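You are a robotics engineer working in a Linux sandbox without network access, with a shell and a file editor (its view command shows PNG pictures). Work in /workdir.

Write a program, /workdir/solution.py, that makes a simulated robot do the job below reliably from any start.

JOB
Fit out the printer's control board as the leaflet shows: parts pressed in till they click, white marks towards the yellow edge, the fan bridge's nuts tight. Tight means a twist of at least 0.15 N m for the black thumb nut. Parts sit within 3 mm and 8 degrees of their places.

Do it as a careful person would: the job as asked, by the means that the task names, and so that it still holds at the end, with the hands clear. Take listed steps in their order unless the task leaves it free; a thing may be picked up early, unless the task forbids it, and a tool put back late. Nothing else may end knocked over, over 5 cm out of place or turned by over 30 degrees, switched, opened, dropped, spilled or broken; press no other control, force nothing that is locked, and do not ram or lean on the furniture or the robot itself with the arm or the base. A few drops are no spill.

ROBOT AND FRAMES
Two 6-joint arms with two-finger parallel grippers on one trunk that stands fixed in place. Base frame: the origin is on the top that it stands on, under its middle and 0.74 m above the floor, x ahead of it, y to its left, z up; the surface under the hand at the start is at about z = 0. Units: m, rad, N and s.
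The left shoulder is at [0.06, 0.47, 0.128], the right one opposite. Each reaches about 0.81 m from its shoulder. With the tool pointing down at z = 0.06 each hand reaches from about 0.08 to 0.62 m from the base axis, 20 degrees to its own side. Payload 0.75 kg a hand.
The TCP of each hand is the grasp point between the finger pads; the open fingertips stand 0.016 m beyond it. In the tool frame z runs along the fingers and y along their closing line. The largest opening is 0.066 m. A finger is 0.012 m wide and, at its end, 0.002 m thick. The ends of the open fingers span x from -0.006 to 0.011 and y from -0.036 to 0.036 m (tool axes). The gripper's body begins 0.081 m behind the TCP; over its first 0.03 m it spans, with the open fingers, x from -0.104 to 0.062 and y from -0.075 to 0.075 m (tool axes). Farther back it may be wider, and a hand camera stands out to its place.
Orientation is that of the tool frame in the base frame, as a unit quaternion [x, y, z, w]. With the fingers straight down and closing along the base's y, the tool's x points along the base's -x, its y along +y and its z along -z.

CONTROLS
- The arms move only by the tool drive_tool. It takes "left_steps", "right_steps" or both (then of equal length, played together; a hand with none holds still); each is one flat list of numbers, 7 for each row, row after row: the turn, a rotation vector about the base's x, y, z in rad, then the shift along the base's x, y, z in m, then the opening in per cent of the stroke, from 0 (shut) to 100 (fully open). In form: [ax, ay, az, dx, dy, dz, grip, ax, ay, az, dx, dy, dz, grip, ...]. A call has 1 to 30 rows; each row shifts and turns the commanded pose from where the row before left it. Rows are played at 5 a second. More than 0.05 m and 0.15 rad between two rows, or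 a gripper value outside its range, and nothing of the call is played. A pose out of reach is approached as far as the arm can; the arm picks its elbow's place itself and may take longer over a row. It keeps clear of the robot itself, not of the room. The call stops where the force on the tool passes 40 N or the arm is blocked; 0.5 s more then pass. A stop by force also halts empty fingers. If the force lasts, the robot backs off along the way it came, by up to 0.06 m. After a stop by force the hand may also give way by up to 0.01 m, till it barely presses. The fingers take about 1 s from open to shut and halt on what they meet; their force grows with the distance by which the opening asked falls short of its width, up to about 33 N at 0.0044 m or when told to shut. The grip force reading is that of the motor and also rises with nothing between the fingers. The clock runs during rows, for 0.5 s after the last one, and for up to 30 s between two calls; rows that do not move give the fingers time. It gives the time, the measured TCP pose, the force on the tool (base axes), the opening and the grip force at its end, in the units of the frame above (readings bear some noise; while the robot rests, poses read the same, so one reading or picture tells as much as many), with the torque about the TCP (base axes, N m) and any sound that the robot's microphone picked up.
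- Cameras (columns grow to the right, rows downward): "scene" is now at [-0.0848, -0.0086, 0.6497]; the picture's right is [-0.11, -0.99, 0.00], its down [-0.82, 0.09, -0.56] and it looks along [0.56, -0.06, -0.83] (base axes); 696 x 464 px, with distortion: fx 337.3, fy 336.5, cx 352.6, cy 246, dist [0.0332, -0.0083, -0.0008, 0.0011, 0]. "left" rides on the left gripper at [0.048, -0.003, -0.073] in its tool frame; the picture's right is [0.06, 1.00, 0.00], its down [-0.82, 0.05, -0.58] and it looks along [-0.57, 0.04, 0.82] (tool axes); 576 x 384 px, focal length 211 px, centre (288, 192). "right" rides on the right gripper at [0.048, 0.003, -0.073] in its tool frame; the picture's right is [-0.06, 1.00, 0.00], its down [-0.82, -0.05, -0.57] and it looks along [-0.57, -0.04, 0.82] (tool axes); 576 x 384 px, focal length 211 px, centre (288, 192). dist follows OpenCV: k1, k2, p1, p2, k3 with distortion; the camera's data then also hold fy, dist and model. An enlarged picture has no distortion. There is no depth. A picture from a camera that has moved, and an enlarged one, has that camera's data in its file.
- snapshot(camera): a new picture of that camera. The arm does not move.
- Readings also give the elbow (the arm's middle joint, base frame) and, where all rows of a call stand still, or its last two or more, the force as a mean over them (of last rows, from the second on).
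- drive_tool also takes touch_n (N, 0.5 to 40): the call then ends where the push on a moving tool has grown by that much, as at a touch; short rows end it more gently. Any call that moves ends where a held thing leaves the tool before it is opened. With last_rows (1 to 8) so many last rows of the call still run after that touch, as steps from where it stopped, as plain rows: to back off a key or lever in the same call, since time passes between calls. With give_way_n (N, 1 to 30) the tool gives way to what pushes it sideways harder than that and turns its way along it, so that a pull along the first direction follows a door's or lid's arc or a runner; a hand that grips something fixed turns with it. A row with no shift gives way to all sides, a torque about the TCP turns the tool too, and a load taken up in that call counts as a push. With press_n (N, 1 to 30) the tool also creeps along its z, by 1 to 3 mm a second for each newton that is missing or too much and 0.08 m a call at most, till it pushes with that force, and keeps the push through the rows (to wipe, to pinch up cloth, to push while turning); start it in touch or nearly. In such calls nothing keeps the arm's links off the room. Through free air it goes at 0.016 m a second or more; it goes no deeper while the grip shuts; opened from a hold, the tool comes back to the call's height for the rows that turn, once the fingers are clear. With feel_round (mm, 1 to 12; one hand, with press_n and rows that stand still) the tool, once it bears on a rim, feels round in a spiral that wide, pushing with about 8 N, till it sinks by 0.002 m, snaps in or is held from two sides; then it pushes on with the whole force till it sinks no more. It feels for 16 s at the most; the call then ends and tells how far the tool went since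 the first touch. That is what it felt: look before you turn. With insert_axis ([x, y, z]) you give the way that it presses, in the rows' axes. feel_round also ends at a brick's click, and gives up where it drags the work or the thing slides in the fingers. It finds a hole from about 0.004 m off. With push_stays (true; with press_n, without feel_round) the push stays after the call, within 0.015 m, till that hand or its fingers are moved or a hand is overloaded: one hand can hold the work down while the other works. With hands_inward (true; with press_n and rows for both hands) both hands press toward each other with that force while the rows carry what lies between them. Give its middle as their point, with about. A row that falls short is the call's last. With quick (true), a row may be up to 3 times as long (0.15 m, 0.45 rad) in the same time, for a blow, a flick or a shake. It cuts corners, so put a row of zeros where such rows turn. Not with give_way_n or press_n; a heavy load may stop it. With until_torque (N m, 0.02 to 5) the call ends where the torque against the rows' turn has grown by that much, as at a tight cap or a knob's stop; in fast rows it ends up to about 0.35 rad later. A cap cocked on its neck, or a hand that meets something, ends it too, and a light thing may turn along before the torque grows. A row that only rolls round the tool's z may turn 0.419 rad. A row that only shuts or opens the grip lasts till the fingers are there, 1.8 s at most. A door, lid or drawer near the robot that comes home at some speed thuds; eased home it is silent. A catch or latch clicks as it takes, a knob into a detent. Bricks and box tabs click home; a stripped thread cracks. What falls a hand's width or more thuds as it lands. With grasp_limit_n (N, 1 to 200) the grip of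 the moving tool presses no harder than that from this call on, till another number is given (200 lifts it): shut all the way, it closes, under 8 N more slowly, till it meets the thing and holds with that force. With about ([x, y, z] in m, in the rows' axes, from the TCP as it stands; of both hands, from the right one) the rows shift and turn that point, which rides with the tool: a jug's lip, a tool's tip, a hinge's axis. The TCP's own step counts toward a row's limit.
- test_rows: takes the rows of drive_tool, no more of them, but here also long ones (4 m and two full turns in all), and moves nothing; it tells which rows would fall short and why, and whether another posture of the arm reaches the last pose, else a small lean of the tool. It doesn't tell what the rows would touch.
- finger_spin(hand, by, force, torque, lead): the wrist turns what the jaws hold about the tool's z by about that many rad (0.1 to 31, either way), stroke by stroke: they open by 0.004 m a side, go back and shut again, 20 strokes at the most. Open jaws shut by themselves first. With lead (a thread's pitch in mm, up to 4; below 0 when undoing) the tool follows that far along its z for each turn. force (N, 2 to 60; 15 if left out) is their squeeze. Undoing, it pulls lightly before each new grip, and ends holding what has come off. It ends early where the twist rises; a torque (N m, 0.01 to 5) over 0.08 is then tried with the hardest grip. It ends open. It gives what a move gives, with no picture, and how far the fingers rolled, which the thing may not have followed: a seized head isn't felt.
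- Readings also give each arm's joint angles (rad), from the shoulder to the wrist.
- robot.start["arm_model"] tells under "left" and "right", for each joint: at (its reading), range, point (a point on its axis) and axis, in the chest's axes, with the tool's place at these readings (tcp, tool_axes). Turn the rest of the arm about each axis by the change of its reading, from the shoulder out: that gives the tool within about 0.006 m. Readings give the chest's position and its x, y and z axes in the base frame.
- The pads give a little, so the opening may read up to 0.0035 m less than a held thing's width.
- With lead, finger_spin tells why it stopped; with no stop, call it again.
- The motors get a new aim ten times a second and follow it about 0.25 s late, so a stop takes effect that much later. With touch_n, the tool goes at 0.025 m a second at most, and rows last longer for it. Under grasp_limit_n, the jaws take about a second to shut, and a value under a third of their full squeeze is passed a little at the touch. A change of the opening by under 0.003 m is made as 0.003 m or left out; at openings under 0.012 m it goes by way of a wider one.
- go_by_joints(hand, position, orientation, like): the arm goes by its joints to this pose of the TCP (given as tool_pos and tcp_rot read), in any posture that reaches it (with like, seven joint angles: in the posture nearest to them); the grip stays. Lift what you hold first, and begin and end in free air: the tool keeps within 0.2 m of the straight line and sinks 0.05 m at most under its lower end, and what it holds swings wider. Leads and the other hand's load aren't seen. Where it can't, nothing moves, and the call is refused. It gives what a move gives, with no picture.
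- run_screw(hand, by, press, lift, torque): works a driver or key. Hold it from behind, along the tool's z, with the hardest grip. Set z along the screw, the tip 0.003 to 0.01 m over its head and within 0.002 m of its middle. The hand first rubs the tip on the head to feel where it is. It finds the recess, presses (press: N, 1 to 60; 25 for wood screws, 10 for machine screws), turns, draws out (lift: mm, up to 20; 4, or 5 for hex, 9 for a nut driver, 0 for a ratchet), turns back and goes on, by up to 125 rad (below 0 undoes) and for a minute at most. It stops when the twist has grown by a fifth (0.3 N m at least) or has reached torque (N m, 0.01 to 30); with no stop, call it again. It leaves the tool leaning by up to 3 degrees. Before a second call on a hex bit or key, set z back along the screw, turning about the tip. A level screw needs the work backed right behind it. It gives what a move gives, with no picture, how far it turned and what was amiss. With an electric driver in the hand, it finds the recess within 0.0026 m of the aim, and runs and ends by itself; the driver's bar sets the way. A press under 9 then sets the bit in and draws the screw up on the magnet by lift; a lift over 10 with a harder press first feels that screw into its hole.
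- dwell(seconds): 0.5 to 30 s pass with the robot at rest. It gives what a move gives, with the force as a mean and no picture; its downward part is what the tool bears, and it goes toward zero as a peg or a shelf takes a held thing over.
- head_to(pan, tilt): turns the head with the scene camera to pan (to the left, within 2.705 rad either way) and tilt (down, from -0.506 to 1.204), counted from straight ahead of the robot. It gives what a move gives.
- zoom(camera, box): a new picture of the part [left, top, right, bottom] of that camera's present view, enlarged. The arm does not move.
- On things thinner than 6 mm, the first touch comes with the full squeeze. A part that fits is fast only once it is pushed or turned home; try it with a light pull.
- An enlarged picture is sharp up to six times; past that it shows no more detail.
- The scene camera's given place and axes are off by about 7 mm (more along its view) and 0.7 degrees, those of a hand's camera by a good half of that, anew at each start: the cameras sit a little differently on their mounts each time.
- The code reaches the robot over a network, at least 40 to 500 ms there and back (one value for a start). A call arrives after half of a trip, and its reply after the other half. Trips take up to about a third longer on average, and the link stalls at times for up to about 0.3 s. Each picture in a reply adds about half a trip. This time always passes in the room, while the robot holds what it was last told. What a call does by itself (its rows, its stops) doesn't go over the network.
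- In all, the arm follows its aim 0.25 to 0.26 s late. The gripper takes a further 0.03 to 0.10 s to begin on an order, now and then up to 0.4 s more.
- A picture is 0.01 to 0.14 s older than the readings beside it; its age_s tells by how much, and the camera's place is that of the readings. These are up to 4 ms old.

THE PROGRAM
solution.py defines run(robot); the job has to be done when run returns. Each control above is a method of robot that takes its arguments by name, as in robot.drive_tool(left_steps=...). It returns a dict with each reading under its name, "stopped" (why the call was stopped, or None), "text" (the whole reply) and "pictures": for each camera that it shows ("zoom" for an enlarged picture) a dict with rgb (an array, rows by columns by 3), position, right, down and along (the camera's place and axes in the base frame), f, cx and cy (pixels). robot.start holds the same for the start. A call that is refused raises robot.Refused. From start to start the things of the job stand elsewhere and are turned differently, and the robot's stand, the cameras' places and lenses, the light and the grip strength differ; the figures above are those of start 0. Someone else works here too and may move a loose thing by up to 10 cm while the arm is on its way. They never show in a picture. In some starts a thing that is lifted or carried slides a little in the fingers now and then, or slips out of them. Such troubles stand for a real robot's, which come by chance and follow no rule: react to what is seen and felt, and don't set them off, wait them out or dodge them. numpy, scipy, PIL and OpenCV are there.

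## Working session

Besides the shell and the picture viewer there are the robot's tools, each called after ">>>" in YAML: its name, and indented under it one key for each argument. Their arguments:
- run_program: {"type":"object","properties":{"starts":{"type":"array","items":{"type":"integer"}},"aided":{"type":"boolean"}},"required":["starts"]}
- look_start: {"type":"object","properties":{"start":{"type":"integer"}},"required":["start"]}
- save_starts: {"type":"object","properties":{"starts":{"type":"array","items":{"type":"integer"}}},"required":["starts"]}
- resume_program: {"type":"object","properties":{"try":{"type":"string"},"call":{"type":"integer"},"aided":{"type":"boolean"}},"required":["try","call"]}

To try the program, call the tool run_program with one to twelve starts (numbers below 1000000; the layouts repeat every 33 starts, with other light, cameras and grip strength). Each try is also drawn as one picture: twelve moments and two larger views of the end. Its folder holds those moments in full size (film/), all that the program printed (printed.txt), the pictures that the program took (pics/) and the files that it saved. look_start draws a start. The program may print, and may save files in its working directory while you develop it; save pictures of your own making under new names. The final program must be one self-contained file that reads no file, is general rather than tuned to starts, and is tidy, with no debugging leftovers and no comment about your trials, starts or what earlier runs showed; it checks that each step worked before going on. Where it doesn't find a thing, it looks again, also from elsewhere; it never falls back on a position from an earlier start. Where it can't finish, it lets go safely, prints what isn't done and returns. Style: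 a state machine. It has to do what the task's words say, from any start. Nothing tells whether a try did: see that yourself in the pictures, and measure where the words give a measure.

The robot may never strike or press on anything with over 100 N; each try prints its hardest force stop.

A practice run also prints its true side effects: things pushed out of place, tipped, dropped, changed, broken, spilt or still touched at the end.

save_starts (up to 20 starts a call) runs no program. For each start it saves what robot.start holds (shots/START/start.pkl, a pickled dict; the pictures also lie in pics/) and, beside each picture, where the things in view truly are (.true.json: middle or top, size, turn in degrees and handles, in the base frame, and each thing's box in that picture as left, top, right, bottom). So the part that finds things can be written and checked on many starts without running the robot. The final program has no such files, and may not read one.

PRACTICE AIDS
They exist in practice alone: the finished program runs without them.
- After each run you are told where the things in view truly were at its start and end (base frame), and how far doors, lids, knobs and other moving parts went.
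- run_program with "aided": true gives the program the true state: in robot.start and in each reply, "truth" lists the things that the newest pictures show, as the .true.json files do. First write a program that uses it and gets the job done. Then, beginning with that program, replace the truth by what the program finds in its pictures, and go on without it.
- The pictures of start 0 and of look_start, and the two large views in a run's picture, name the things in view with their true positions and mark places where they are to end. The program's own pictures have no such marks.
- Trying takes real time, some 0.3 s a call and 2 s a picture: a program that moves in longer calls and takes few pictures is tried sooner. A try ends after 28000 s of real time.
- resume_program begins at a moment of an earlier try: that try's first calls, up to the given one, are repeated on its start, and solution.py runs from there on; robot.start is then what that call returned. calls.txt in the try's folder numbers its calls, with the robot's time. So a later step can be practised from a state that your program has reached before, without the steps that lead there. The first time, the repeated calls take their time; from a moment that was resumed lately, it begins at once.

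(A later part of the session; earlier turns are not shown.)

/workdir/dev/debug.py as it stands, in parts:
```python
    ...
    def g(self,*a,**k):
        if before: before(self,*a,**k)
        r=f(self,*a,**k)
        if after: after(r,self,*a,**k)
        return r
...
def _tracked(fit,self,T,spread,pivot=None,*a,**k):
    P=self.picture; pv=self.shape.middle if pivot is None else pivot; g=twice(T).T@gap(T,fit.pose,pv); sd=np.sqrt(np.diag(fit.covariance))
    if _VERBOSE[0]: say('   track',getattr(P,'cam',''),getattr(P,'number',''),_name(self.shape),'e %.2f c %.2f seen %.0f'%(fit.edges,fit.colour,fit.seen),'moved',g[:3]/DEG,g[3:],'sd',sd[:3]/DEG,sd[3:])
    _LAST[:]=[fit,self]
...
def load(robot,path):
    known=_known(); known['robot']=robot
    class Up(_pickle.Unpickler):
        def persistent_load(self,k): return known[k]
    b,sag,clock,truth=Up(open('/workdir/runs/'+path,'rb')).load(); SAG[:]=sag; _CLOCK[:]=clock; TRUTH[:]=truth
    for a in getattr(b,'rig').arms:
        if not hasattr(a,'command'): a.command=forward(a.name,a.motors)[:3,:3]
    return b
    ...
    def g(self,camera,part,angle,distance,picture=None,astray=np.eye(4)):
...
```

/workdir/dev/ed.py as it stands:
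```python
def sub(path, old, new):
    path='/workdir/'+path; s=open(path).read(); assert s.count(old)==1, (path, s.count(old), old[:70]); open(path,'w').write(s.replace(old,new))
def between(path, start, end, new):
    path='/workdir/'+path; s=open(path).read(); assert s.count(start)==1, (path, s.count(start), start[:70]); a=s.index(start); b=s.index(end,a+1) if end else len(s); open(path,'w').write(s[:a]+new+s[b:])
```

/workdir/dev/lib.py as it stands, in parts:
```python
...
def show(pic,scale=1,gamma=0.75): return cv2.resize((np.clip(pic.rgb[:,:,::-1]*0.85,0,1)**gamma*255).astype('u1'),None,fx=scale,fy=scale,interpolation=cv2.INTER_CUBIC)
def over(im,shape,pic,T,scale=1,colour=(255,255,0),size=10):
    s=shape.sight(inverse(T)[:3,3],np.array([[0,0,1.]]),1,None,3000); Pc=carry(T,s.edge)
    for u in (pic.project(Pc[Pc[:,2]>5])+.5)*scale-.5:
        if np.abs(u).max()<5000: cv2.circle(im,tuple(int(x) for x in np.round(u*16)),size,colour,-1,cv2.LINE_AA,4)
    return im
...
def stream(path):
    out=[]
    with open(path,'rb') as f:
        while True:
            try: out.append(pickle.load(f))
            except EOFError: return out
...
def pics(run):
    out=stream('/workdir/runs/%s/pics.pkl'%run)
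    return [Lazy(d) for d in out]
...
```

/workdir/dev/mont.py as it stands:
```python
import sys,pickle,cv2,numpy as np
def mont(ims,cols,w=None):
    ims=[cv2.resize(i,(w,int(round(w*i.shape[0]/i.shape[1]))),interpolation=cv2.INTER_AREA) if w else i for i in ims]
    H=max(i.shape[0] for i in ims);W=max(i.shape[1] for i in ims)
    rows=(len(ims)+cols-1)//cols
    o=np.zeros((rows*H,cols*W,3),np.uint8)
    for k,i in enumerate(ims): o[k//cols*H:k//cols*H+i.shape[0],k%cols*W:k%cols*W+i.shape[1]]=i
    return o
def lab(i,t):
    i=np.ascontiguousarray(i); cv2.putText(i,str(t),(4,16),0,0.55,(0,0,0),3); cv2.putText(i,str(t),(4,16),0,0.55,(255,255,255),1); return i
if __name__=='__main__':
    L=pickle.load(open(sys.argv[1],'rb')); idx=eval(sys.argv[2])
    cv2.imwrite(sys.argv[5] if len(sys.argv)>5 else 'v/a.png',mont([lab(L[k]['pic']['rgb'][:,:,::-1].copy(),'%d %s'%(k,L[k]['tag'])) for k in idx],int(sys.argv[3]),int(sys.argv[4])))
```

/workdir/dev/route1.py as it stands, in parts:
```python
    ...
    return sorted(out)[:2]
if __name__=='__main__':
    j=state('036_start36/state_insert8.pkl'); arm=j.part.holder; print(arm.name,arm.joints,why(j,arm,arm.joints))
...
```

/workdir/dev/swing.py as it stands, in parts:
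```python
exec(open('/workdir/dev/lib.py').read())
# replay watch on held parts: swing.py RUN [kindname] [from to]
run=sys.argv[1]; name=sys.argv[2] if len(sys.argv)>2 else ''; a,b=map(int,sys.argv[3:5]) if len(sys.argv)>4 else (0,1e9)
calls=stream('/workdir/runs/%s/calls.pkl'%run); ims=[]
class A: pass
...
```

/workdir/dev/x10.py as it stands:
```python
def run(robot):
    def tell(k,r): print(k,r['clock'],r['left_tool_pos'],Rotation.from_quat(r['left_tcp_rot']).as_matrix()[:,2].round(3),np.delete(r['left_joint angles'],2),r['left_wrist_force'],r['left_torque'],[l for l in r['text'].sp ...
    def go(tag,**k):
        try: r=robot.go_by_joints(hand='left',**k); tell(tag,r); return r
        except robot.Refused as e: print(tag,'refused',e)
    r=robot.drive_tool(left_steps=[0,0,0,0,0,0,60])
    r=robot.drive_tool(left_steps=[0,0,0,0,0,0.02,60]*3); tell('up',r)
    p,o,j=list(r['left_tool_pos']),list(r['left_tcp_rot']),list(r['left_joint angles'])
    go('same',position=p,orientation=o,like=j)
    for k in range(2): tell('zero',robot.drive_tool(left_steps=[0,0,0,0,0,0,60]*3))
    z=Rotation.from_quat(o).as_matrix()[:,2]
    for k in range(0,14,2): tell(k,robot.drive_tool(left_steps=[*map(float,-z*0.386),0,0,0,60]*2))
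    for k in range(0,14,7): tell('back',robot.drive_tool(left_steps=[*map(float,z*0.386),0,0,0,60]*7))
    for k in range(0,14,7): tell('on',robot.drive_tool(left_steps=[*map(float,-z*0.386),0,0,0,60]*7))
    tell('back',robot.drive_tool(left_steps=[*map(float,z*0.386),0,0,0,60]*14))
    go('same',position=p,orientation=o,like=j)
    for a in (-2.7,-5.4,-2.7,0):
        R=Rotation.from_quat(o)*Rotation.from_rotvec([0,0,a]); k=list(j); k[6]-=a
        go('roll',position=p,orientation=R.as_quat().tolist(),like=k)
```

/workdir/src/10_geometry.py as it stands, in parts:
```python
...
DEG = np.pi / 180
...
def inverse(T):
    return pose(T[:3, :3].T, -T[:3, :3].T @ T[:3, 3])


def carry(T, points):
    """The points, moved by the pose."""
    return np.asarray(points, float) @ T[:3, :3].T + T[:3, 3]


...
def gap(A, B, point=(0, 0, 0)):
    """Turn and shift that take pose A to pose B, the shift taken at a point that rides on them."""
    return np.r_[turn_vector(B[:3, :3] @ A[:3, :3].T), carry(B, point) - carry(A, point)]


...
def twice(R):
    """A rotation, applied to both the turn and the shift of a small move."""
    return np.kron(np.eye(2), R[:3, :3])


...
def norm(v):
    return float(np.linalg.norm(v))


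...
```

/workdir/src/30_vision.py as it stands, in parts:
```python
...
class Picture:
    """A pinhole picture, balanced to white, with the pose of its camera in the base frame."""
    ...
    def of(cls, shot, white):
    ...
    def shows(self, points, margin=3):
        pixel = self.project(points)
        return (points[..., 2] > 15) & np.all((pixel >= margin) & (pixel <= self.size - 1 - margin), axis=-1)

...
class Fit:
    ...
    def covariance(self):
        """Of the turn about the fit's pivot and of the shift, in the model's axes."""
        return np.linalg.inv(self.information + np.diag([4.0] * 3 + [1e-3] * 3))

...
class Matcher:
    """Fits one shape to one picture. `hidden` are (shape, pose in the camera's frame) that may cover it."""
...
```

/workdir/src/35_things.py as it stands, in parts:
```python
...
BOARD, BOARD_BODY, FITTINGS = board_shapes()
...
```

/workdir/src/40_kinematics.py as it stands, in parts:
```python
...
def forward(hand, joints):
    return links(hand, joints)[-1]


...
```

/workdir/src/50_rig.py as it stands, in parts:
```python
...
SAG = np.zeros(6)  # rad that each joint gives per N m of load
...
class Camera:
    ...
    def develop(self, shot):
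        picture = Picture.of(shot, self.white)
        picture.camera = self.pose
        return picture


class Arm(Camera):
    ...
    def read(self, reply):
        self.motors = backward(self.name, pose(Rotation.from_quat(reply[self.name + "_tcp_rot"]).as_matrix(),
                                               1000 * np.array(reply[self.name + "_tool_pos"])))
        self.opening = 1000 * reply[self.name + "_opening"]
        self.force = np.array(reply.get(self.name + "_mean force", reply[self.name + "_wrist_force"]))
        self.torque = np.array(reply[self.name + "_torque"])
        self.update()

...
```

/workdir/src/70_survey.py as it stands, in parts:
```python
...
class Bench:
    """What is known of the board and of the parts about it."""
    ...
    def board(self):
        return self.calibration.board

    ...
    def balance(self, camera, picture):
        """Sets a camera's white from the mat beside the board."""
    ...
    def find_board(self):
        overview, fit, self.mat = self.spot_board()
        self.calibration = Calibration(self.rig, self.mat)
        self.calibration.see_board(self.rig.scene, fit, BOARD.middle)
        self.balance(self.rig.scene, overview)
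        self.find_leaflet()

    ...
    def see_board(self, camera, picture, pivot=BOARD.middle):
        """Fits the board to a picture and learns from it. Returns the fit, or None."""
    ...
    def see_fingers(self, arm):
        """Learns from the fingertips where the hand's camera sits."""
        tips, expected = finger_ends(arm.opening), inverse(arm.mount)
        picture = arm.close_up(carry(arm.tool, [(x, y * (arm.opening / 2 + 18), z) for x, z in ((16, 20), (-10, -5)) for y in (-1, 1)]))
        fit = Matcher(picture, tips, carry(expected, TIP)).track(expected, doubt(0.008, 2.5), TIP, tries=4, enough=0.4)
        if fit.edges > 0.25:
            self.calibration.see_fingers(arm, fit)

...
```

View /workdir/v/a.png

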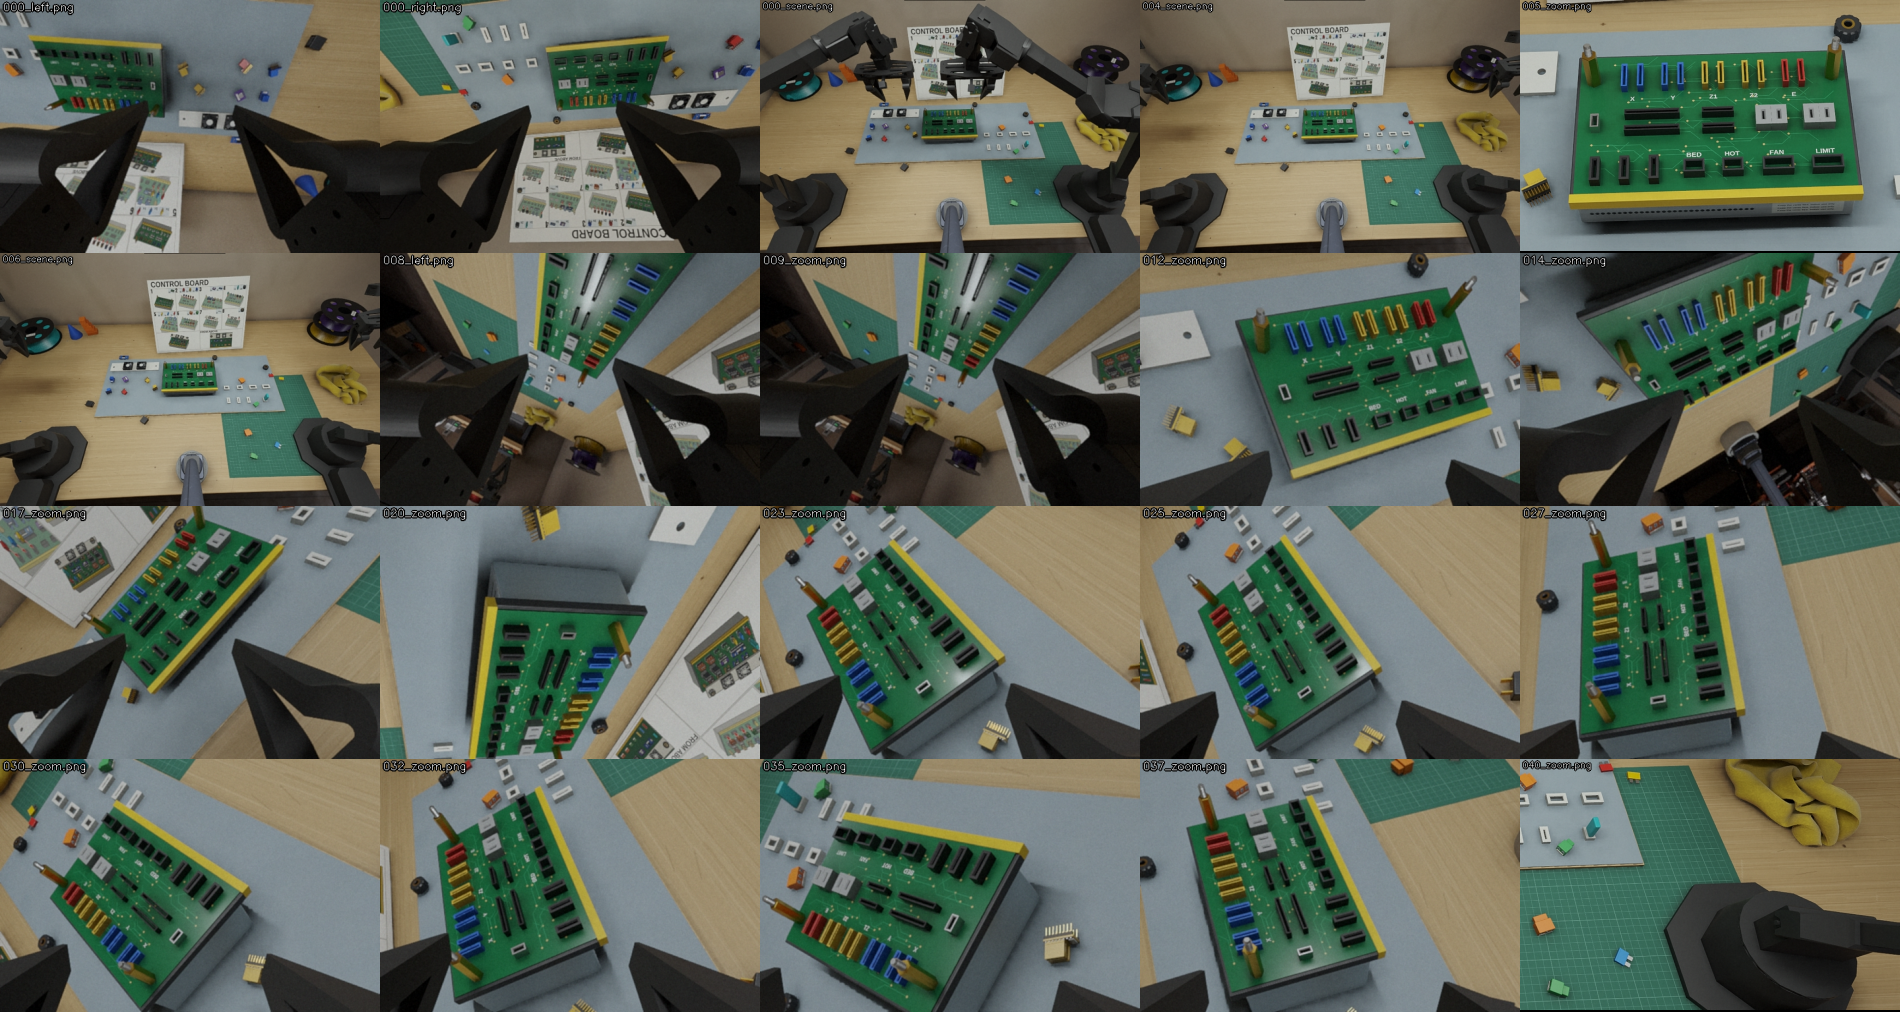

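```bash
cd /workdir && cat src/30_vision.py
```

```text
# ---------------------------------------------------------------------------------------------
# Matching models to pictures
# ---------------------------------------------------------------------------------------------

def ramp(value, middle, width):
    return np.clip((value - middle) / width + 0.5, 0, 1)


def colour_maps(rgb, sheen=0.0):
    """For each colour, how much every pixel looks like it, if it may be paler by a share; a lit white is about 1."""
    hue, saturation, value = cv2.split(cv2.cvtColor(np.ascontiguousarray(rgb, "f") + 0.02, cv2.COLOR_RGB2HSV))
    maps = [np.exp(-0.5 * (((hue - h + 180) % 360 - 180) / spread) ** 4 / 4) * ramp(saturation / (1 - sheen), least, 0.2)
            * ramp(value, 0.08, 0.06) for h, spread, least in HUES.values()]
    plain = 1 - ramp(saturation, 0.33, 0.2)
    dark = 1 - ramp(value, 0.52, 0.3)
    return np.array(maps + [dark * np.maximum(plain, 1 - ramp(value, 0.15, 0.1)),
                            plain * ramp(value, 0.3, 0.3), 0.5 + 0.2 * plain], "f")


class Picture:
    """A pinhole picture, balanced to white, with the pose of its camera in the base frame."""

    def __init__(self, rgb, focal, centre, camera):
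        self.rgb, self.focal, self.centre, self.camera = rgb, float(focal), np.array(centre, float), camera
        self.size = np.array(rgb.shape[1::-1])
        self._tone = None

    @classmethod
    def of(cls, shot, white):
        u, _, vt = np.linalg.svd(np.c_[shot["right"], shot["down"], shot["along"]])
        rgb = shot["rgb"]
        if "dist" in shot:
            lens = np.array([[shot["f"], 0, shot["cx"]], [0, shot["fy"], shot["cy"]], [0, 0, 1.0]])
            pinhole = lens.copy()
            pinhole[1, 1] = shot["f"]
            rgb = cv2.undistort(rgb, lens, np.array(shot["dist"], float), None, pinhole)
        return cls(rgb.astype("f") / np.asarray(white, "f"), shot["f"], (shot["cx"] - 0.5, shot["cy"] - 0.5),
                   pose(u @ vt, 1000 * np.array(shot["position"])))

    @property
    def tone(self):
        """The picture with its shadows lifted, for finding edges."""
        if self._tone is None:
            self._tone = cv2.GaussianBlur(np.sqrt(self.rgb + 0.02) * 230, (0, 0), 0.8)
        return self._tone

    def project(self, points):
        """Pixels of points in the camera's frame."""
        return self.focal * points[..., :2] / np.maximum(points[..., 2:], 1.0) + self.centre

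    def ray(self, pixel):
        pixel = np.asarray(pixel, float)
        return unit(np.concatenate([(pixel - self.centre) / self.focal, np.ones(pixel.shape[:-1] + (1,))], -1))

    def shows(self, points, margin=3):
        pixel = self.project(points)
        return (points[..., 2] > 15) & np.all((pixel >= margin) & (pixel <= self.size - 1 - margin), axis=-1)

    def scaled(self, factor):
        size = np.maximum(8, np.round(self.size * factor)).astype(int)
        factor = size[0] / self.size[0]
        rgb = cv2.resize(self.rgb, None, fx=factor, fy=factor, interpolation=cv2.INTER_AREA)
        return Picture(rgb, self.focal * factor, (self.centre + 0.5) * factor - 0.5, self.camera)

    def window(self, target, half_width, scale):
        """A square picture that looks straight at a point of the camera's frame, `scale` pixels to the mm."""
        focal, half = scale * norm(target), int(half_width * scale)
        source = self.scaled(1.5 * focal / self.focal) if focal < 0.6 * self.focal else self
        R = align(Z, target)
        lens = [np.array([[f, 0, c[0]], [0, f, c[1]], [0, 0, 1.0]])
                for f, c in ((source.focal, source.centre), (focal, (half, half)))]
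        rgb = cv2.warpPerspective(source.rgb, lens[0] @ R @ np.linalg.inv(lens[1]), (2 * half + 1,) * 2,
                                  flags=cv2.INTER_LINEAR | cv2.WARP_INVERSE_MAP, borderMode=cv2.BORDER_REPLICATE)
        return Picture(rgb, focal, (half, half), self.camera @ pose(R)), pose(R)


class Cues:
    """Maps that score a model's face points by their colour and its edge points by their direction."""
    BINS = 12

    def __init__(self, picture, surroundings=True):
        self.picture = picture
        likeness = colour_maps(picture.rgb)
        telling = 1.0
        if surroundings:
            cell = np.clip(np.sqrt(picture.rgb) * 17, 0, 19).astype(int) @ np.array([400, 20, 1])
            rim = np.ones(cell.shape, bool)
            rim[len(rim) // 7:-(len(rim) // 7), len(rim) // 7:-(len(rim) // 7)] = False
            telling = 1 / (1 + 150 * np.bincount(cell[rim], minlength=8000)[cell] / rim.sum())
        colour = likeness * telling - 0.7 * (1 - likeness)
        if surroundings:
            colour += 1.2 * telling * (colour_maps(picture.rgb, 0.65) - likeness)
        colour[COLOURS.index("metal")] = likeness[COLOURS.index("metal")] - 0.6
        tone = np.sqrt(picture.rgb + 0.02) * 230
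        gx, gy = cv2.Sobel(tone, -1, 1, 0) / 8, cv2.Sobel(tone, -1, 0, 1) / 8
        xx, xy, yy = (np.einsum("ijk,ijk->ij", a, b) for a, b in ((gx, gx), (gx, gy), (gy, gy)))
        total = xx + yy + 1e-6
        strength = total / (total + 40)
        edges = []
        for a in np.arange(self.BINS) * np.pi / self.BINS:
            s, c = np.float32(np.sin(a)), np.float32(np.cos(a))
            share = (xx * s * s - 2 * xy * s * c + yy * c * c) / total
            share *= share
            edges.append(strength * share * share - 0.22)
        self.sharp = np.concatenate([colour, edges]).astype("f")
        self._blurred = {}

    def maps(self, blur):
        if blur not in self._blurred:
            maps = np.array([cv2.GaussianBlur(m, (0, 0), blur) for m in self.sharp])
            maps[len(COLOURS):] = (maps[len(COLOURS):] + 0.22) * np.sqrt(max(1.0, blur)) - 0.22
            maps[:, [0, -1]], maps[:, :, [0, -1]] = 0, 0
            self._blurred[blur] = maps
        return self._blurred[blur]

    def layers(self, colours, directions):
        """Map index of face points with these colours, then of edge points with these directions."""
        bins = np.round(directions * self.BINS / np.pi).astype(int) % self.BINS + len(COLOURS)
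        return np.concatenate([np.broadcast_to(colours, bins.shape[:-1] + colours.shape[-1:]), bins], -1)

    def lookup(self, blur, layers, u, v):
        maps = self.maps(blur)
        _, rows, columns = maps.shape
        u, v = np.clip(u + 0.5, 0, columns - 1).astype(np.int32), np.clip(v + 0.5, 0, rows - 1).astype(np.int32)
        return maps.ravel().take((layers * (rows * columns)).astype(np.int32) + v * columns + u)

    def scorer(self, T, sight):
        """A function that scores small moves (turns about a pivot, shifts) of the model at pose T."""
        picture = self.picture
        edge = carry(T, sight.edge)
        along = picture.project(edge + sight.tangent @ T[:3, :3].T) - picture.project(edge)
        layers = self.layers(sight.colour, np.arctan2(along[:, 1], along[:, 0]))
        points = np.vstack([carry(T, sight.face), edge])
        weight = np.r_[np.full(len(sight.face), sight.face_area), EDGE_WORTH * sight.edge_weight].astype("f")

        def score(steps, pivot, blur):
            R = Rotation.from_rotvec(steps[:, :3]).as_matrix().astype("f")
            moved = R @ (points - pivot).T.astype("f") + (pivot + steps[:, 3:]).astype("f")[:, :, None]
            scale = np.float32(picture.focal) / np.maximum(moved[:, 2], 1)
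            u, v = (moved[:, k] * scale + np.float32(picture.centre[k]) for k in (0, 1))
            size = np.float32(pivot[2]) / (pivot[2] + steps[:, 5])
            return self.lookup(blur, layers, u, v) @ weight / weight.sum() * size ** 1.5

        return score


EDGE_WORTH = 4.0  # mm2 of matching face that one mm of matching edge is worth
EDGE_BIAS = 0.12  # mm by which blur and glare may shift an outline


@dataclass
class Fit:
    """A model's pose in a camera's frame, with the evidence for it."""
    pose: np.ndarray
    edges: float = 0.0      # share of its visible edges that the picture has
    colour: float = 0.0     # share of its visible faces that have their colour
    score: float = 0.0      # evidence in all, to rank poses of one model in one picture
    seen: float = 0.0       # mm of visible edge
    information: np.ndarray = field(default_factory=lambda: np.zeros((6, 6)))
    pull: np.ndarray = field(default_factory=lambda: np.zeros(6))  # of the picture on the pose, against the prior

    @property
    def good(self):
        return self.seen > 20 and (self.edges > 0.55 or self.edges > 0.4 and self.edges + self.colour > 0.9)

    @property
    def fair(self):
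        """Good enough for a thing that was expected here; a dark one shows few edges against dark fingers."""
        return self.good or self.seen > 20 and self.edges > 0.28 and self.colour > 0.85

    @property
    def covariance(self):
        """Of the turn about the fit's pivot and of the shift, in the model's axes."""
        return np.linalg.inv(self.information + np.diag([4.0] * 3 + [1e-3] * 3))

    def weighed(self, expected, covariance, pivot, scale_error=0.008):
        """Weighs it against an expected pose. Returns the likeliest pose, its covariance, and the log of the odds."""
        noise = doubt(0.3 * DEG, 0.1, self.pose, scale_error * norm(self.pose[:3, 3]))
        damping = np.linalg.inv(np.eye(6) + self.information @ noise @ noise.T)
        information, hold = damping @ self.information, np.linalg.inv(covariance)
        back = gap(np.eye(4), inverse(self.pose) @ expected, pivot)
        pull, after = damping @ self.pull + hold @ back, np.linalg.inv(information + hold)
        odds = (pull @ after @ pull - back @ hold @ back - np.linalg.slogdet(np.eye(6) + covariance @ information)[1]) / 2
        return self.pose @ nudge(after @ pull, pivot), after, odds


class Matcher:
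    """Fits one shape to one picture. `hidden` are (shape, pose in the camera's frame) that may cover it."""

    def __init__(self, picture, shape, near, hidden=(), margin=10.0):
        self.picture, self.shape, self.hidden = picture, shape, hidden
        self.large = shape.radius > 60
        if self.large:
            self.coarse, self.to_coarse = picture.scaled(min(1.0, 260 / picture.size[0])), np.eye(4)
        else:
            self.coarse, from_coarse = picture.window(near, shape.radius + margin, 2.0)
            self.to_coarse = inverse(from_coarse)
        self.cues = Cues(self.coarse, surroundings=not self.large)

    def nearness(self, T):
        """How much larger the shape looks at this pose than at the distance that scores are reckoned for."""
        return 1.0 if self.large else self.coarse.focal / 2 / norm(carry(T, self.shape.middle))

    def sight(self, T, faces, edges):
        eye = inverse(T)[:3, 3]

        def wanted(points):
            points = carry(T, points)
            keep = self.picture.shows(points)
            for shape, place in self.hidden:
                k = np.flatnonzero(keep & shape_may_cover(shape, place, points))
                if len(k):
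                    keep[k] = shape.cast(inverse(place)[:3, 3], points[k] @ place[:3, :3])[0] > 0.995
            return keep

        if self.large:
            distance = norm(carry(T, self.shape.middle))
            low, high = [(self.picture.size * s - self.picture.centre) / self.picture.focal * distance for s in (0, 1)]
            corners = carry(T, self.shape.hull)
            if corners[:, 2].min() > 15:
                spread = corners[:, :2] / corners[:, 2:] * distance
                low, high = np.maximum(low, spread.min(0)), np.minimum(high, spread.max(0))
            rays, area = ray_grid(low, np.maximum(high, low + 1), distance, 2 * faces, T[:3, :3].T)
        else:
            rays, area = self.shape.rays_from(eye, faces)
        return self.shape.sight(eye, rays, area, wanted, edges)

    def search(self, T, pivot, spread, rounds=(2.0, 2.0, 1.2, 1.2, 0.7), count=150):
        """Seeks the best pose near T. `spread` is the doubt in turn about the pivot and in shift."""
        sight = self.sight(T, 260, 320)
        if len(sight.edge) < 8:
            return T
        start = self.to_coarse @ T
        score, centre = self.cues.scorer(start, sight), carry(start, pivot)
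        root = twice(start) @ spread
        pixel = norm(centre) / self.coarse.focal
        reach = np.sqrt((root[3:5] ** 2).sum(1)).max()
        mean, scatter = np.zeros(6), np.eye(6)
        if reach > 2 * pixel:
            line = np.linspace(-2.5, 2.5, int(np.clip(5 * reach / (2 * pixel), 5, 31)) | 1)
            across = np.linalg.svd(root[3:5])[2][:2]
            tries = np.array(list(itertools.product(line, line))) @ across
            mean = tries[np.argmax(score(tries @ root.T, centre, rounds[0]) - 0.004 * (tries ** 2).sum(1))]
            scatter -= across.T @ across * (1 - min(1.0, 2.5 * pixel / reach))
        for blur in rounds:
            tries = mean + RANDOM.normal(size=(count, 6)) @ scatter.T
            tries[0] = mean
            order = np.argsort(0.002 * (tries ** 2).sum(1) - score(tries @ root.T, centre, blur))
            best, weight = tries[order[:count // 10]], np.linspace(2, 0.2, count // 10)
            drift = best - mean
            mean = weight @ best / weight.sum()
            scatter = np.linalg.cholesky(0.75 * (drift.T * weight) @ drift / weight.sum() + 0.2 * scatter @ scatter.T
                                         + 1e-6 * np.eye(6))
        return inverse(self.to_coarse) @ nudge(root @ mean, centre) @ start

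    def edge_offsets(self, T, sight, reach):
        """Seeks each edge point's edge across its direction: the normals, offsets in pixels and contrasts."""
        picture, points = self.picture, carry(T, sight.edge)
        pixel = picture.project(points)
        along = unit(picture.project(points + 0.1 * sight.tangent @ T[:3, :3].T) - pixel)
        normal = np.c_[-along[:, 1], along[:, 0]]
        step = max(0.6, reach / 9)
        offsets = np.arange(-int(reach / step) - 2, int(reach / step) + 3) * step
        line = (pixel[:, None] + offsets[None, :, None] * normal[:, None]).astype("f")
        stride = max(1.3, 0.25 * picture.focal / points[:, 2].mean())
        profiles = [cv2.remap(picture.tone, line + (s * stride * along[:, None]).astype("f"), None, cv2.INTER_LINEAR,
                              borderMode=cv2.BORDER_REPLICATE) for s in (-1, 0, 1)]
        mean = sum(profiles) / 3
        rise, aslant = (mean[:, 2:] - mean[:, :-2]) / (2 * step), (profiles[2] - profiles[0])[:, 1:-1] / (2 * stride)
        contrast = np.sqrt(np.einsum("ijk,ijk->ij", rise, rise))
        clean = contrast - 1.5 * np.sqrt(np.einsum("ijk,ijk->ij", aslant, aslant))
        offsets = offsets[1:-1]
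        peak = (contrast[:, 1:-1] >= contrast[:, :-2]) & (contrast[:, 1:-1] >= contrast[:, 2:])
        merit = peak * np.sqrt(np.clip(clean[:, 1:-1], 0, 25)) * np.exp(-(offsets[1:-1] / reach) ** 2)
        row, k = np.arange(len(pixel)), merit.argmax(1) + 1
        a, b, c = contrast[row, k - 1], contrast[row, k], contrast[row, k + 1]
        offset = offsets[k] + step * np.clip(0.5 * (a - c) / (a - 2 * b + c - 1e-6), -0.5, 0.5)
        return normal, offset, np.where(merit.max(1) > 0, clean[row, k], 0) * picture.shows(points)

    def jacobian(self, T, points, normal, pivot):
        """Pixels that edge points move along their normals per turn about the pivot and shift, in model axes."""
        seen = carry(T, points)
        depth = seen[:, 2:]
        pull = self.picture.focal * np.c_[normal / depth, -(normal * seen[:, :2]).sum(1)[:, None] / depth ** 2]
        pull = pull @ T[:3, :3]
        return np.c_[np.cross(points - pivot, pull), pull]

    def refine(self, T, pivot, spread, prior=None, reaches=(1.2, 0.7, 0.4), most=700):
        """Draws the model's edges onto the picture's. `reaches` are in mm; the pose `prior` holds it lightly."""
        prior = T if prior is None else prior
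        hold = np.diag([0.0] * 6 + [EDGE_BIAS ** -2])
        hold[:6, :6] = np.linalg.inv(spread @ spread.T)
        scale = self.picture.focal / norm(carry(T, pivot))
        sight = None
        for n, reach in enumerate(reaches):
            if n % 2 == 0:
                sight = self.sight(T, 300 if n >= len(reaches) - 2 else 1, most)
            if len(sight.edge) < 8:
                return Fit(T)
            reach = max(reach * scale, 1.5 + reach * 1.5)
            for _ in range(2):
                normal, offset, contrast = self.edge_offsets(T, sight, reach)
                J = self.jacobian(T, sight.edge, normal, pivot)
                J = np.c_[J, (J[:, 3:] * sight.outward).sum(1)]
                found = np.clip((contrast - 0.7) / 2.5, 0, 1)
                trust = found * sight.edge_weight / (3 * max(1.0, 0.12 * scale) ** 2)
                back, step = np.r_[gap(np.eye(4), inverse(T) @ prior, pivot), 0], np.zeros(7)
                for width in (0.6, 0.35, 0.22, 0.22):
                    weight = trust / (1 + ((offset - J @ step) / (width * reach)) ** 2) ** 2
                    information = (J.T * weight) @ J
                    step = np.linalg.solve(information + hold, (J.T * weight) @ offset + hold @ back)
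                T = T @ nudge(step[:6], pivot)
        information = information[:6, :6] - np.outer(information[6, :6], information[6, :6]) / (information + hold)[6, 6]
        match = found * np.exp(-0.5 * ((offset - J @ step) / max(0.7, 0.14 * scale)) ** 2)
        pixel = self.coarse.project(carry(self.to_coarse @ T, sight.face))
        colour = self.cues.lookup(0.7, sight.colour, pixel[:, 0], pixel[:, 1])
        length, size = sight.edge_weight.sum(), self.nearness(T)
        return Fit(T, float(match @ sight.edge_weight / length), float(np.mean(colour > -0.2)) if len(colour) else 0.0,
                   float(colour.sum() * sight.face_area * size ** 2 + EDGE_WORTH * (match - 0.35) @ sight.edge_weight * size),
                   float(length), information, (hold @ (step - back))[:6])

    def track(self, T, spread, pivot=None, tries=3, enough=0.7):
        """The best fit near the expected pose T."""
        pivot = self.shape.middle if pivot is None else pivot
        fits = [self.refine(T, pivot, spread)]
        for _ in range(tries):
            if len(fits) > 1 and max(fits, key=lambda fit: fit.score).edges > enough:
                break
            fits.append(self.refine(self.search(T, pivot, spread), pivot, spread, T))
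        return max(fits, key=lambda fit: fit.score)

    def templates(self, distance):
        """The shape as seen from all round: per view its orientation, flat points, colours, directions, weights."""
        key = 170.0 if distance < 350 else 750.0
        if key not in self.shape.templates:
            views = []
            for k in np.arange(110) + 0.5:
                height, bearing = 1 - k / 55, k * 2.399963
                flat = np.sqrt(1 - height ** 2)
                R = facing([flat * np.cos(bearing), flat * np.sin(bearing), height]).T
                eye = self.shape.middle - key * R[2]
                sight = self.shape.sight(eye, *self.shape.rays_from(eye, 70), most=150)
                local = (np.vstack([sight.face, sight.edge]) - eye) @ R.T
                along = sight.tangent @ R.T
                weight = np.r_[np.full(len(sight.face), sight.face_area), EDGE_WORTH * sight.edge_weight]
                views.append((R, (key * (local[:, 0] + 1j * local[:, 1]) / local[:, 2]).astype("F"), sight.colour,
                              np.arctan2(along[:, 1], along[:, 0]), weight.astype("f")))
            self.shape.templates[key] = views
        return self.shape.templates[key]

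    def recognise(self, symmetry, slack=2.0, keep=10):
        """Fits the shape, in any orientation, to what lies in the middle of the window. The best come first."""
        distance = self.coarse.focal / 2.0
        rolls = np.arange(24) * np.pi / 12
        line = np.arange(-slack, slack + 0.1, 2.0)
        shifts = (line[:, None] + 1j * line).ravel().astype("F")
        guesses = []
        for R, flat, colours, directions, weight in self.templates(distance):
            body = colours == np.bincount(colours).argmax()
            offset = flat[:len(colours)][body].mean()
            spots = 2.0 * (np.exp(1j * rolls).astype("F")[:, None, None] * (flat - offset) + shifts[:, None])
            layers = self.cues.layers(colours, directions + rolls[:, None])[:, None]
            half = np.float32(self.coarse.centre[0])
            scores = self.cues.lookup(2.0, layers, spots.real + half, spots.imag + half) @ weight
            for k in np.argsort(-scores.max(1))[:3]:
                at = shifts[scores[k].argmax()] - np.exp(1j * rolls[k]) * offset
                guesses.append((scores[k].max(), turn(rolls[k] * Z) @ R, [at.real, at.imag, distance]))
        chosen = []
        for _, R, at in sorted(guesses, key=lambda guess: -guess[0]):
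            T = inverse(self.to_coarse) @ pose(R, at) @ shift(-self.shape.middle)
            if all(angle_between(T @ S, other) > 28 * DEG for other in chosen for S in symmetry):
                chosen.append(T)
                if len(chosen) == keep:
                    break
        return chosen


def patch_near(picture, colour, near, reach):
    """The middle of the largest patch of a colour near a point of the camera's frame, and its area."""
    window, from_window = picture.window(near, reach, 2.0)
    mask = cv2.GaussianBlur(Cues(window).sharp[COLOURS.index(colour)], (0, 0), 1.5) > 0.1
    count, _, stats, middles = cv2.connectedComponentsWithStats(mask.astype("u1"))
    if count < 2:
        return near, 0.0
    k = 1 + np.argmax(stats[1:, 4] * np.exp(-((middles[1:] - window.centre) ** 2).sum(1) / 2 / 24 ** 2))
    return from_window[:3, :3] @ window.ray(middles[k]) * norm(near), stats[k, 4] / 4


def locate(picture, kind, near, hidden):
    """The best fit of a kind of part, in any orientation, at a patch of its colour."""
    shape, fits = kind.shape, []
    matcher = Matcher(picture, shape, near, hidden)
    for T in matcher.recognise(kind.symmetry):
        spread = doubt(0.16, 1.5, T, 0.04 * norm(near))
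        T = matcher.search(T, shape.middle, spread, (2.0, 1.2, 1.2, 0.7), 100)
        fits.append(matcher.refine(T, shape.middle, spread, most=400))
    fits = sorted(fits, key=lambda fit: -fit.score)[:2]
    guesses = [fit.pose @ S for fit in fits for S in (np.eye(4), kind.flip) if S is not None]
    fits += [matcher.track(T, doubt(0.07, 1.0, T, 0.03 * norm(near)), tries=1) for T in guesses]
    return max(fits, key=lambda fit: fit.score)


def shape_may_cover(shape, place, points):
    """Whether the rays to these points of the camera's frame pass the shape's bounding sphere."""
    middle = carry(place, shape.middle)
    rays = unit(points)
    return np.linalg.norm(middle - (rays @ middle)[:, None] * rays, axis=1) < shape.radius


def doubt(angle, distance, T=None, depth=None):
    """Spread of a pose in model axes; with `depth`, that is the doubt along the camera's line of sight."""
    spread = np.diag([angle] * 3 + [distance] * 3).astype(float)
    if depth is not None:
        ray = unit(inverse(T)[:3, 3])
        spread[3:, 3:] += (depth - distance) * np.outer(ray, ray)
    return spread
```

```bash
cd /workdir && cat runs/039_start59/pics/009_zoom.json; echo; cat runs/039_start59/pics/000_scene.json | head -c 900; echo; head -32 runs/039_start59/calls.txt | tr '\n' ';'; ls dev; python3 - <<'EOF'
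import pickle
d=pickle.load(open('/workdir/shots/26/start.pkl','rb')); print(d.keys()); print(d['pictures']['left'].keys())
EOF
```

```text
{"position": [0.3609, 0.0912, 0.2302], "right": [0.9089, 0.2726, -0.3157], "down": [0.4164, -0.5518, 0.7225], "along": [0.0227, -0.7882, -0.615], "f": 211.2, "cx": 288.0, "cy": 192.0, "age_s": 0.021}
{"position": [-0.0863, -0.0026, 0.6476], "right": [-0.0343, -0.9994, 0.0], "down": [-0.8434, 0.029, -0.5365], "along": [0.5362, -0.0184, -0.8439], "f": 323.0, "cx": 352.6, "cy": 246.0, "fy": 322.3, "dist": [0.0332, -0.0083, -0.0008, 0.0011, 0], "model": "radial", "age_s": 0.048}
1 3.0 s drive_tool;2 6.5 s drive_tool;3 6.6 s snapshot;4 7.0 s zoom;5 7.3 s snapshot;6 12.0 s drive_tool;7 12.1 s snapshot;8 12.3 s zoom;9 18.0 s drive_tool;10 18.1 s zoom;11 21.7 s drive_tool;12 21.8 s zoom;13 27.2 s drive_tool;14 27.3 s zoom;15 33.3 s drive_tool;16 33.4 s zoom;17 38.8 s drive_tool;18 38.9 s zoom;19 40.9 s drive_tool;20 41.0 s zoom;21 43.2 s drive_tool;22 43.3 s zoom;23 46.0 s drive_tool;24 46.1 s zoom;25 48.3 s drive_tool;26 48.5 s zoom;27 51.1 s drive_tool;28 51.2 s zoom;29 54.1 s drive_tool;30 54.2 s zoom;31 58.5 s drive_tool;32 58.6 s zoom;__pycache__
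aim.py
basic.py
build.py
cal1.py
cj.py
cl.py
core0.py
debug.py
ed.py
fit3.py
fitboard.py
fitboard2.py
fitboard3.py
fitboard4.py
fitfinger.py
fitparts.py
fitparts2.py
h3.py
ins.py
lg.sh
lib.py
models.py
mont.py
pair.py
plantest.py
pushes.py
regress.py
route1.py
stat.py
swing.py
x1.py
x10.py
x2.py
x3.py
x4.py
x5.py
x6.py
x7.py
x8.py
x9.py
dict_keys(['stopped', 'text', 'clock', 'left_tool_pos', 'left_tcp_rot', 'left_wrist_force', 'left_torque', 'left_opening', 'left_finger_force', 'left_joint angles', 'left_elbow', 'right_tool_pos', 'right_tcp_rot', 'right_wrist_force', 'right_torque', 'right_opening', 'right_finger_force', 'right_joint angles', 'right_elbow', 'chest position', 'chest axes', 'head pan, tilt', 'pictures', 'arm_model'])
dict_keys(['position', 'right', 'down', 'along', 'f', 'cx', 'cy', 'age_s', 'rgb'])
```

```bash
cd /workdir && cat > dev/calrep.py <<'EOF'
exec(open('/workdir/dev/lib.py').read())
import os
def shot(f):
    d=json.load(open(f[:-4]+'.json')); d['rgb']=cv2.imread(f)[:,:,::-1].copy(); return d
class Fake:
    class Refused(Exception): pass
    def __init__(s,run):
        s.dir='/workdir/runs/'+run; s.files=sorted(glob.glob(s.dir+'/pics/*.png'),key=lambda f:int(os.path.basename(f).split('_')[0]))
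        s.calls=stream(s.dir+'/calls.pkl'); s.by={c['n']:c for c in s.calls}
        s.kinds=[l.split()[-1] for l in open(s.dir+'/calls.txt') if l[0].isdigit()]
        ps=[f for f in s.files if not os.path.basename(f).startswith('000')]
        s.pic=dict(zip([n+1 for n,k in enumerate(s.kinds) if k in('zoom','snapshot')],ps))
        s.start=s.reply(1); s.start['pictures']={n:shot(s.dir+'/pics/000_%s.png'%n) for n in('left','right','scene')}
        for h in('left','right'):   # the start's tool pose from the camera's place and a later picture's mount
            pass
    def reply(s,n):
        r={'text':'','stopped':None}
        for h,A in s.by[n]['arms'].items():
            T=forward(h,A['motors']); r[h+'_tool_pos']=T[:3,3]/1000; r[h+'_tcp_rot']=Rotation.from_matrix(T[:3,:3]).as_quat(); r[h+'_opening']=A['opening']/1000; r[h+'_wrist_force']=A['force']; r[h+'_torque']=A['torque']
        return r
def setup(run):
    SAG[:]=0; rb=Fake(run); b=Bench(rb); rig=b.rig; views=[]; last=None; moved=None
    for n,k in enumerate(rb.kinds[:70],1):
        if k=='drive_tool':
            last=n; a=rb.by[n]['args']
            if any(len(v)>7 for kk,v in a.items() if 'steps' in kk): moved='left' if 'left_steps' in a else 'right'
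        elif n>5: views.append((n,k,last,moved))
    # mounts from the first hand pictures
    for arm in rig.arms:
        n,k,last,_=next(v for v in views if v[3]==arm.name and v[1]=='snapshot'); arm.read(rb.reply(last)); arm.mount=inverse(arm.tool)@Picture.of(shot(rb.pic[n]),arm.white).camera
    for arm in rig.arms: arm.read(rb.reply(2))
    queue=[3,4,5]
    rig.ask=lambda c,**k:{'pictures':{'zoom':(p:=shot(rb.pic[queue.pop(0)])),'scene':p}}
    b.find_board()
    return rb,b,views
def picture(rb,b,view):
    n,k,last,h=view; arm=b.rig.arms[h=='right']
    for a in b.rig.arms: a.read(rb.reply(last))
    return arm,arm.develop(shot(rb.pic[n]))
if __name__=='__main__':
    rb,b,views=setup(sys.argv[1]); print(b.board[:3,3]); ims=[]
    tr=Matcher.track; L=[]
    def t(m,T,spread,*a,**k): r=tr(m,T,spread,*a,**k); L[:]=[r,T,spread]; return r
    Matcher.track=t
    for v in views[:int(sys.argv[2])]:
        arm,P=picture(rb,b,v)
        if v[1]=='snapshot': b.balance(arm,P); continue
        P=picture(rb,b,v)[1]; ok=b.see_board(arm,P); f,T,S=L; g=twice(T).T@gap(T,f.pose,BOARD.middle)
        print(v[0],arm.name,'e %.2f c %.2f seen %.0f'%(f.edges,f.colour,f.seen),'moved',g[:3]/DEG,g[3:],'maha %.1f'%norm(np.linalg.solve(S/1.5,g)),'offs',arm.offsets/DEG,ok is not None)
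        ims.append(lab(over(show(P),BOARD,P,f.pose),'#%d'%v[0]))
    cv2.imwrite('/workdir/v/a.png',mont(ims,3,576))
EOF
python3 dev/calrep.py 039_start59 7
```

```text
Traceback (most recent call last):
  File "/workdir/dev/calrep.py", line 41, in <module>
    rb,b,views=setup(sys.argv[1]); print(b.board[:3,3]); ims=[]
               ~~~~~^^^^^^^^^^^^^
  File "/workdir/dev/calrep.py", line 30, in setup
    n,k,last,_=next(v for v in views if v[3]==arm.name and v[1]=='snapshot'); arm.read(rb.reply(last)); arm.mount=inverse(arm.tool)@Picture.of(shot(rb.pic[n]),arm.white).camera
               ~~~~^^^^^^^^^^^^^^^^^^^^^^^^^^^^^^^^^^^^^^^^^^^^^^^^^^^^^^^^^
StopIteration
```

```bash
cd /workdir && python3 - <<'EOF'
exec(open('/workdir/dev/ed.py').read())
sub('dev/calrep.py',"        n,k,last,_=next(v for v in views if v[3]==arm.name and v[1]=='snapshot');","        if not any(v[3]==arm.name and v[1]=='snapshot' for v in views): continue\n        n,k,last,_=next(v for v in views if v[3]==arm.name and v[1]=='snapshot');")
EOF
python3 dev/calrep.py 039_start59 7
```

```text
[335.02  -1.71  63.52]
8 left e 0.50 c 0.59 seen 2106 moved [ 2.24 -2.73  0.34] [  8.02  26.7  -16.41] maha 2.5 offs [-0.3  -0.15 -0.94 -3.32  0.95 -1.24] True
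10 left e 0.73 c 0.90 seen 3147 moved [-0.8   0.13  0.13] [ -2.67 -25.87  -2.51] maha 7.5 offs [-0.05 -1.87 -1.58 -2.63  1.04 -0.75] True
12 left e 0.67 c 0.89 seen 2618 moved [ 2.42  0.04 -1.42] [-11.8    6.83 -10.38] maha 11.3 offs [ 0.92 -1.59 -2.07 -3.87  0.4   0.23] True
14 left e 0.56 c 0.88 seen 2728 moved [ 1.13 -0.75  0.32] [7.87 1.74 3.13] maha 7.3 offs [ 0.08  0.24 -2.72 -3.8   0.15 -0.81] True
16 left e 0.41 c 0.89 seen 2830 moved [-3.65  0.63 -0.98] [ -5.35 -24.91  29.34] maha 16.1 offs [ 0.09 -0.29 -2.13 -2.9   0.94 -0.77] True
18 left e 0.12 c 0.44 seen 2862 moved [ 0.2   0.12 -0.27] [-2.73 -0.58 -0.93] maha 2.2 offs [ 0.09 -0.29 -2.13 -2.9   0.94 -0.77] False
```

View /workdir/v/a.png

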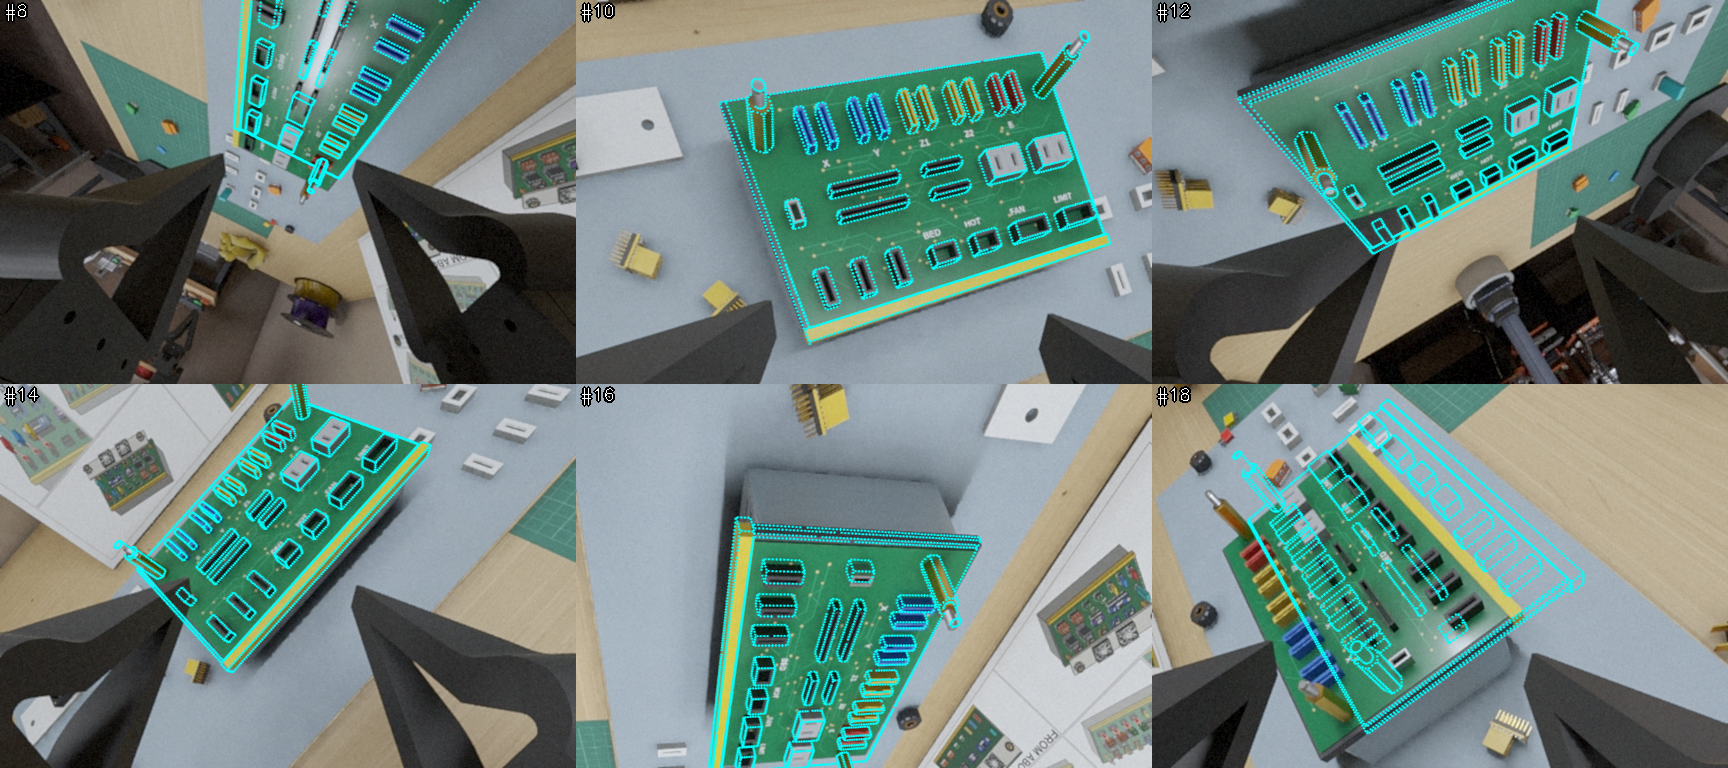

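```bash
cd /workdir && cat > dev/calstat.py <<'EOF'
import sys; ARGS=sys.argv[1:]
exec(open('/workdir/dev/calrep.py').read().split("if __name__")[0])
tr=Matcher.track; L=[]
def t(m,T,spread,*a,**k): r=tr(m,T,spread,*a,**k); L[:]=[r,T,spread]; return r
Matcher.track=t
for run in ARGS:
    rb,b,views=setup(run); out=[]; count={'left':0,'right':0}; fing={'left':0,'right':0}
    for v in views:
        if v[0]>41: break
        arm,P=picture(rb,b,v)
        if v[1]=='snapshot': b.balance(arm,P); continue
        if np.abs(arm.joints-arm.home).max()<0.15:
            if fing[arm.name]<2:
                fing[arm.name]+=1; arm.close_up=lambda *a:P; b.see_fingers(arm); out.append('F%.2f'%L[0].edges)
            continue
        cov=b.calibration.covariance.copy(); ok=b.see_board(arm,P); f,T,S=L; g=twice(T).T@gap(T,f.pose,BOARD.middle)
        m=np.sqrt(g@np.linalg.solve(S@S.T/2.25+f.covariance,g)); inside=P.shows(carry(f.pose,BOARD.points)).mean()
        out.append('%2.0f/%2.0f/%.1f%s'%(100*f.edges,100*f.colour,m,'*'*(inside<0.9))+'X'*(ok is None))
    print(run[4:],' '.join(out),flush=True)
EOF
(python3 dev/calstat.py $(ls runs | grep -E "^03[67]") > /tmp/a.txt 2>&1 &  python3 dev/calstat.py $(ls runs | grep -E "^03[89]") > /tmp/b.txt 2>&1; wait); cat /tmp/a.txt /tmp/b.txt
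```

```text
Traceback (most recent call last):
  File "/workdir/dev/calstat.py", line 18, in <module>
    out.append('%2.0f/%2.0f/%.1f%s'%(100*f.edges,100*f.colour,m,'*'*(inside<0.9))+'X'*(ok is None))
                                                                ~~~^^~~~~~~~~~~~
TypeError: can't multiply sequence by non-int of type 'numpy.bool'
Traceback (most recent call last):
  File "/workdir/dev/calstat.py", line 18, in <module>
    out.append('%2.0f/%2.0f/%.1f%s'%(100*f.edges,100*f.colour,m,'*'*(inside<0.9))+'X'*(ok is None))
                                                                ~~~^^~~~~~~~~~~~
TypeError: can't multiply sequence by non-int of type 'numpy.bool'
```

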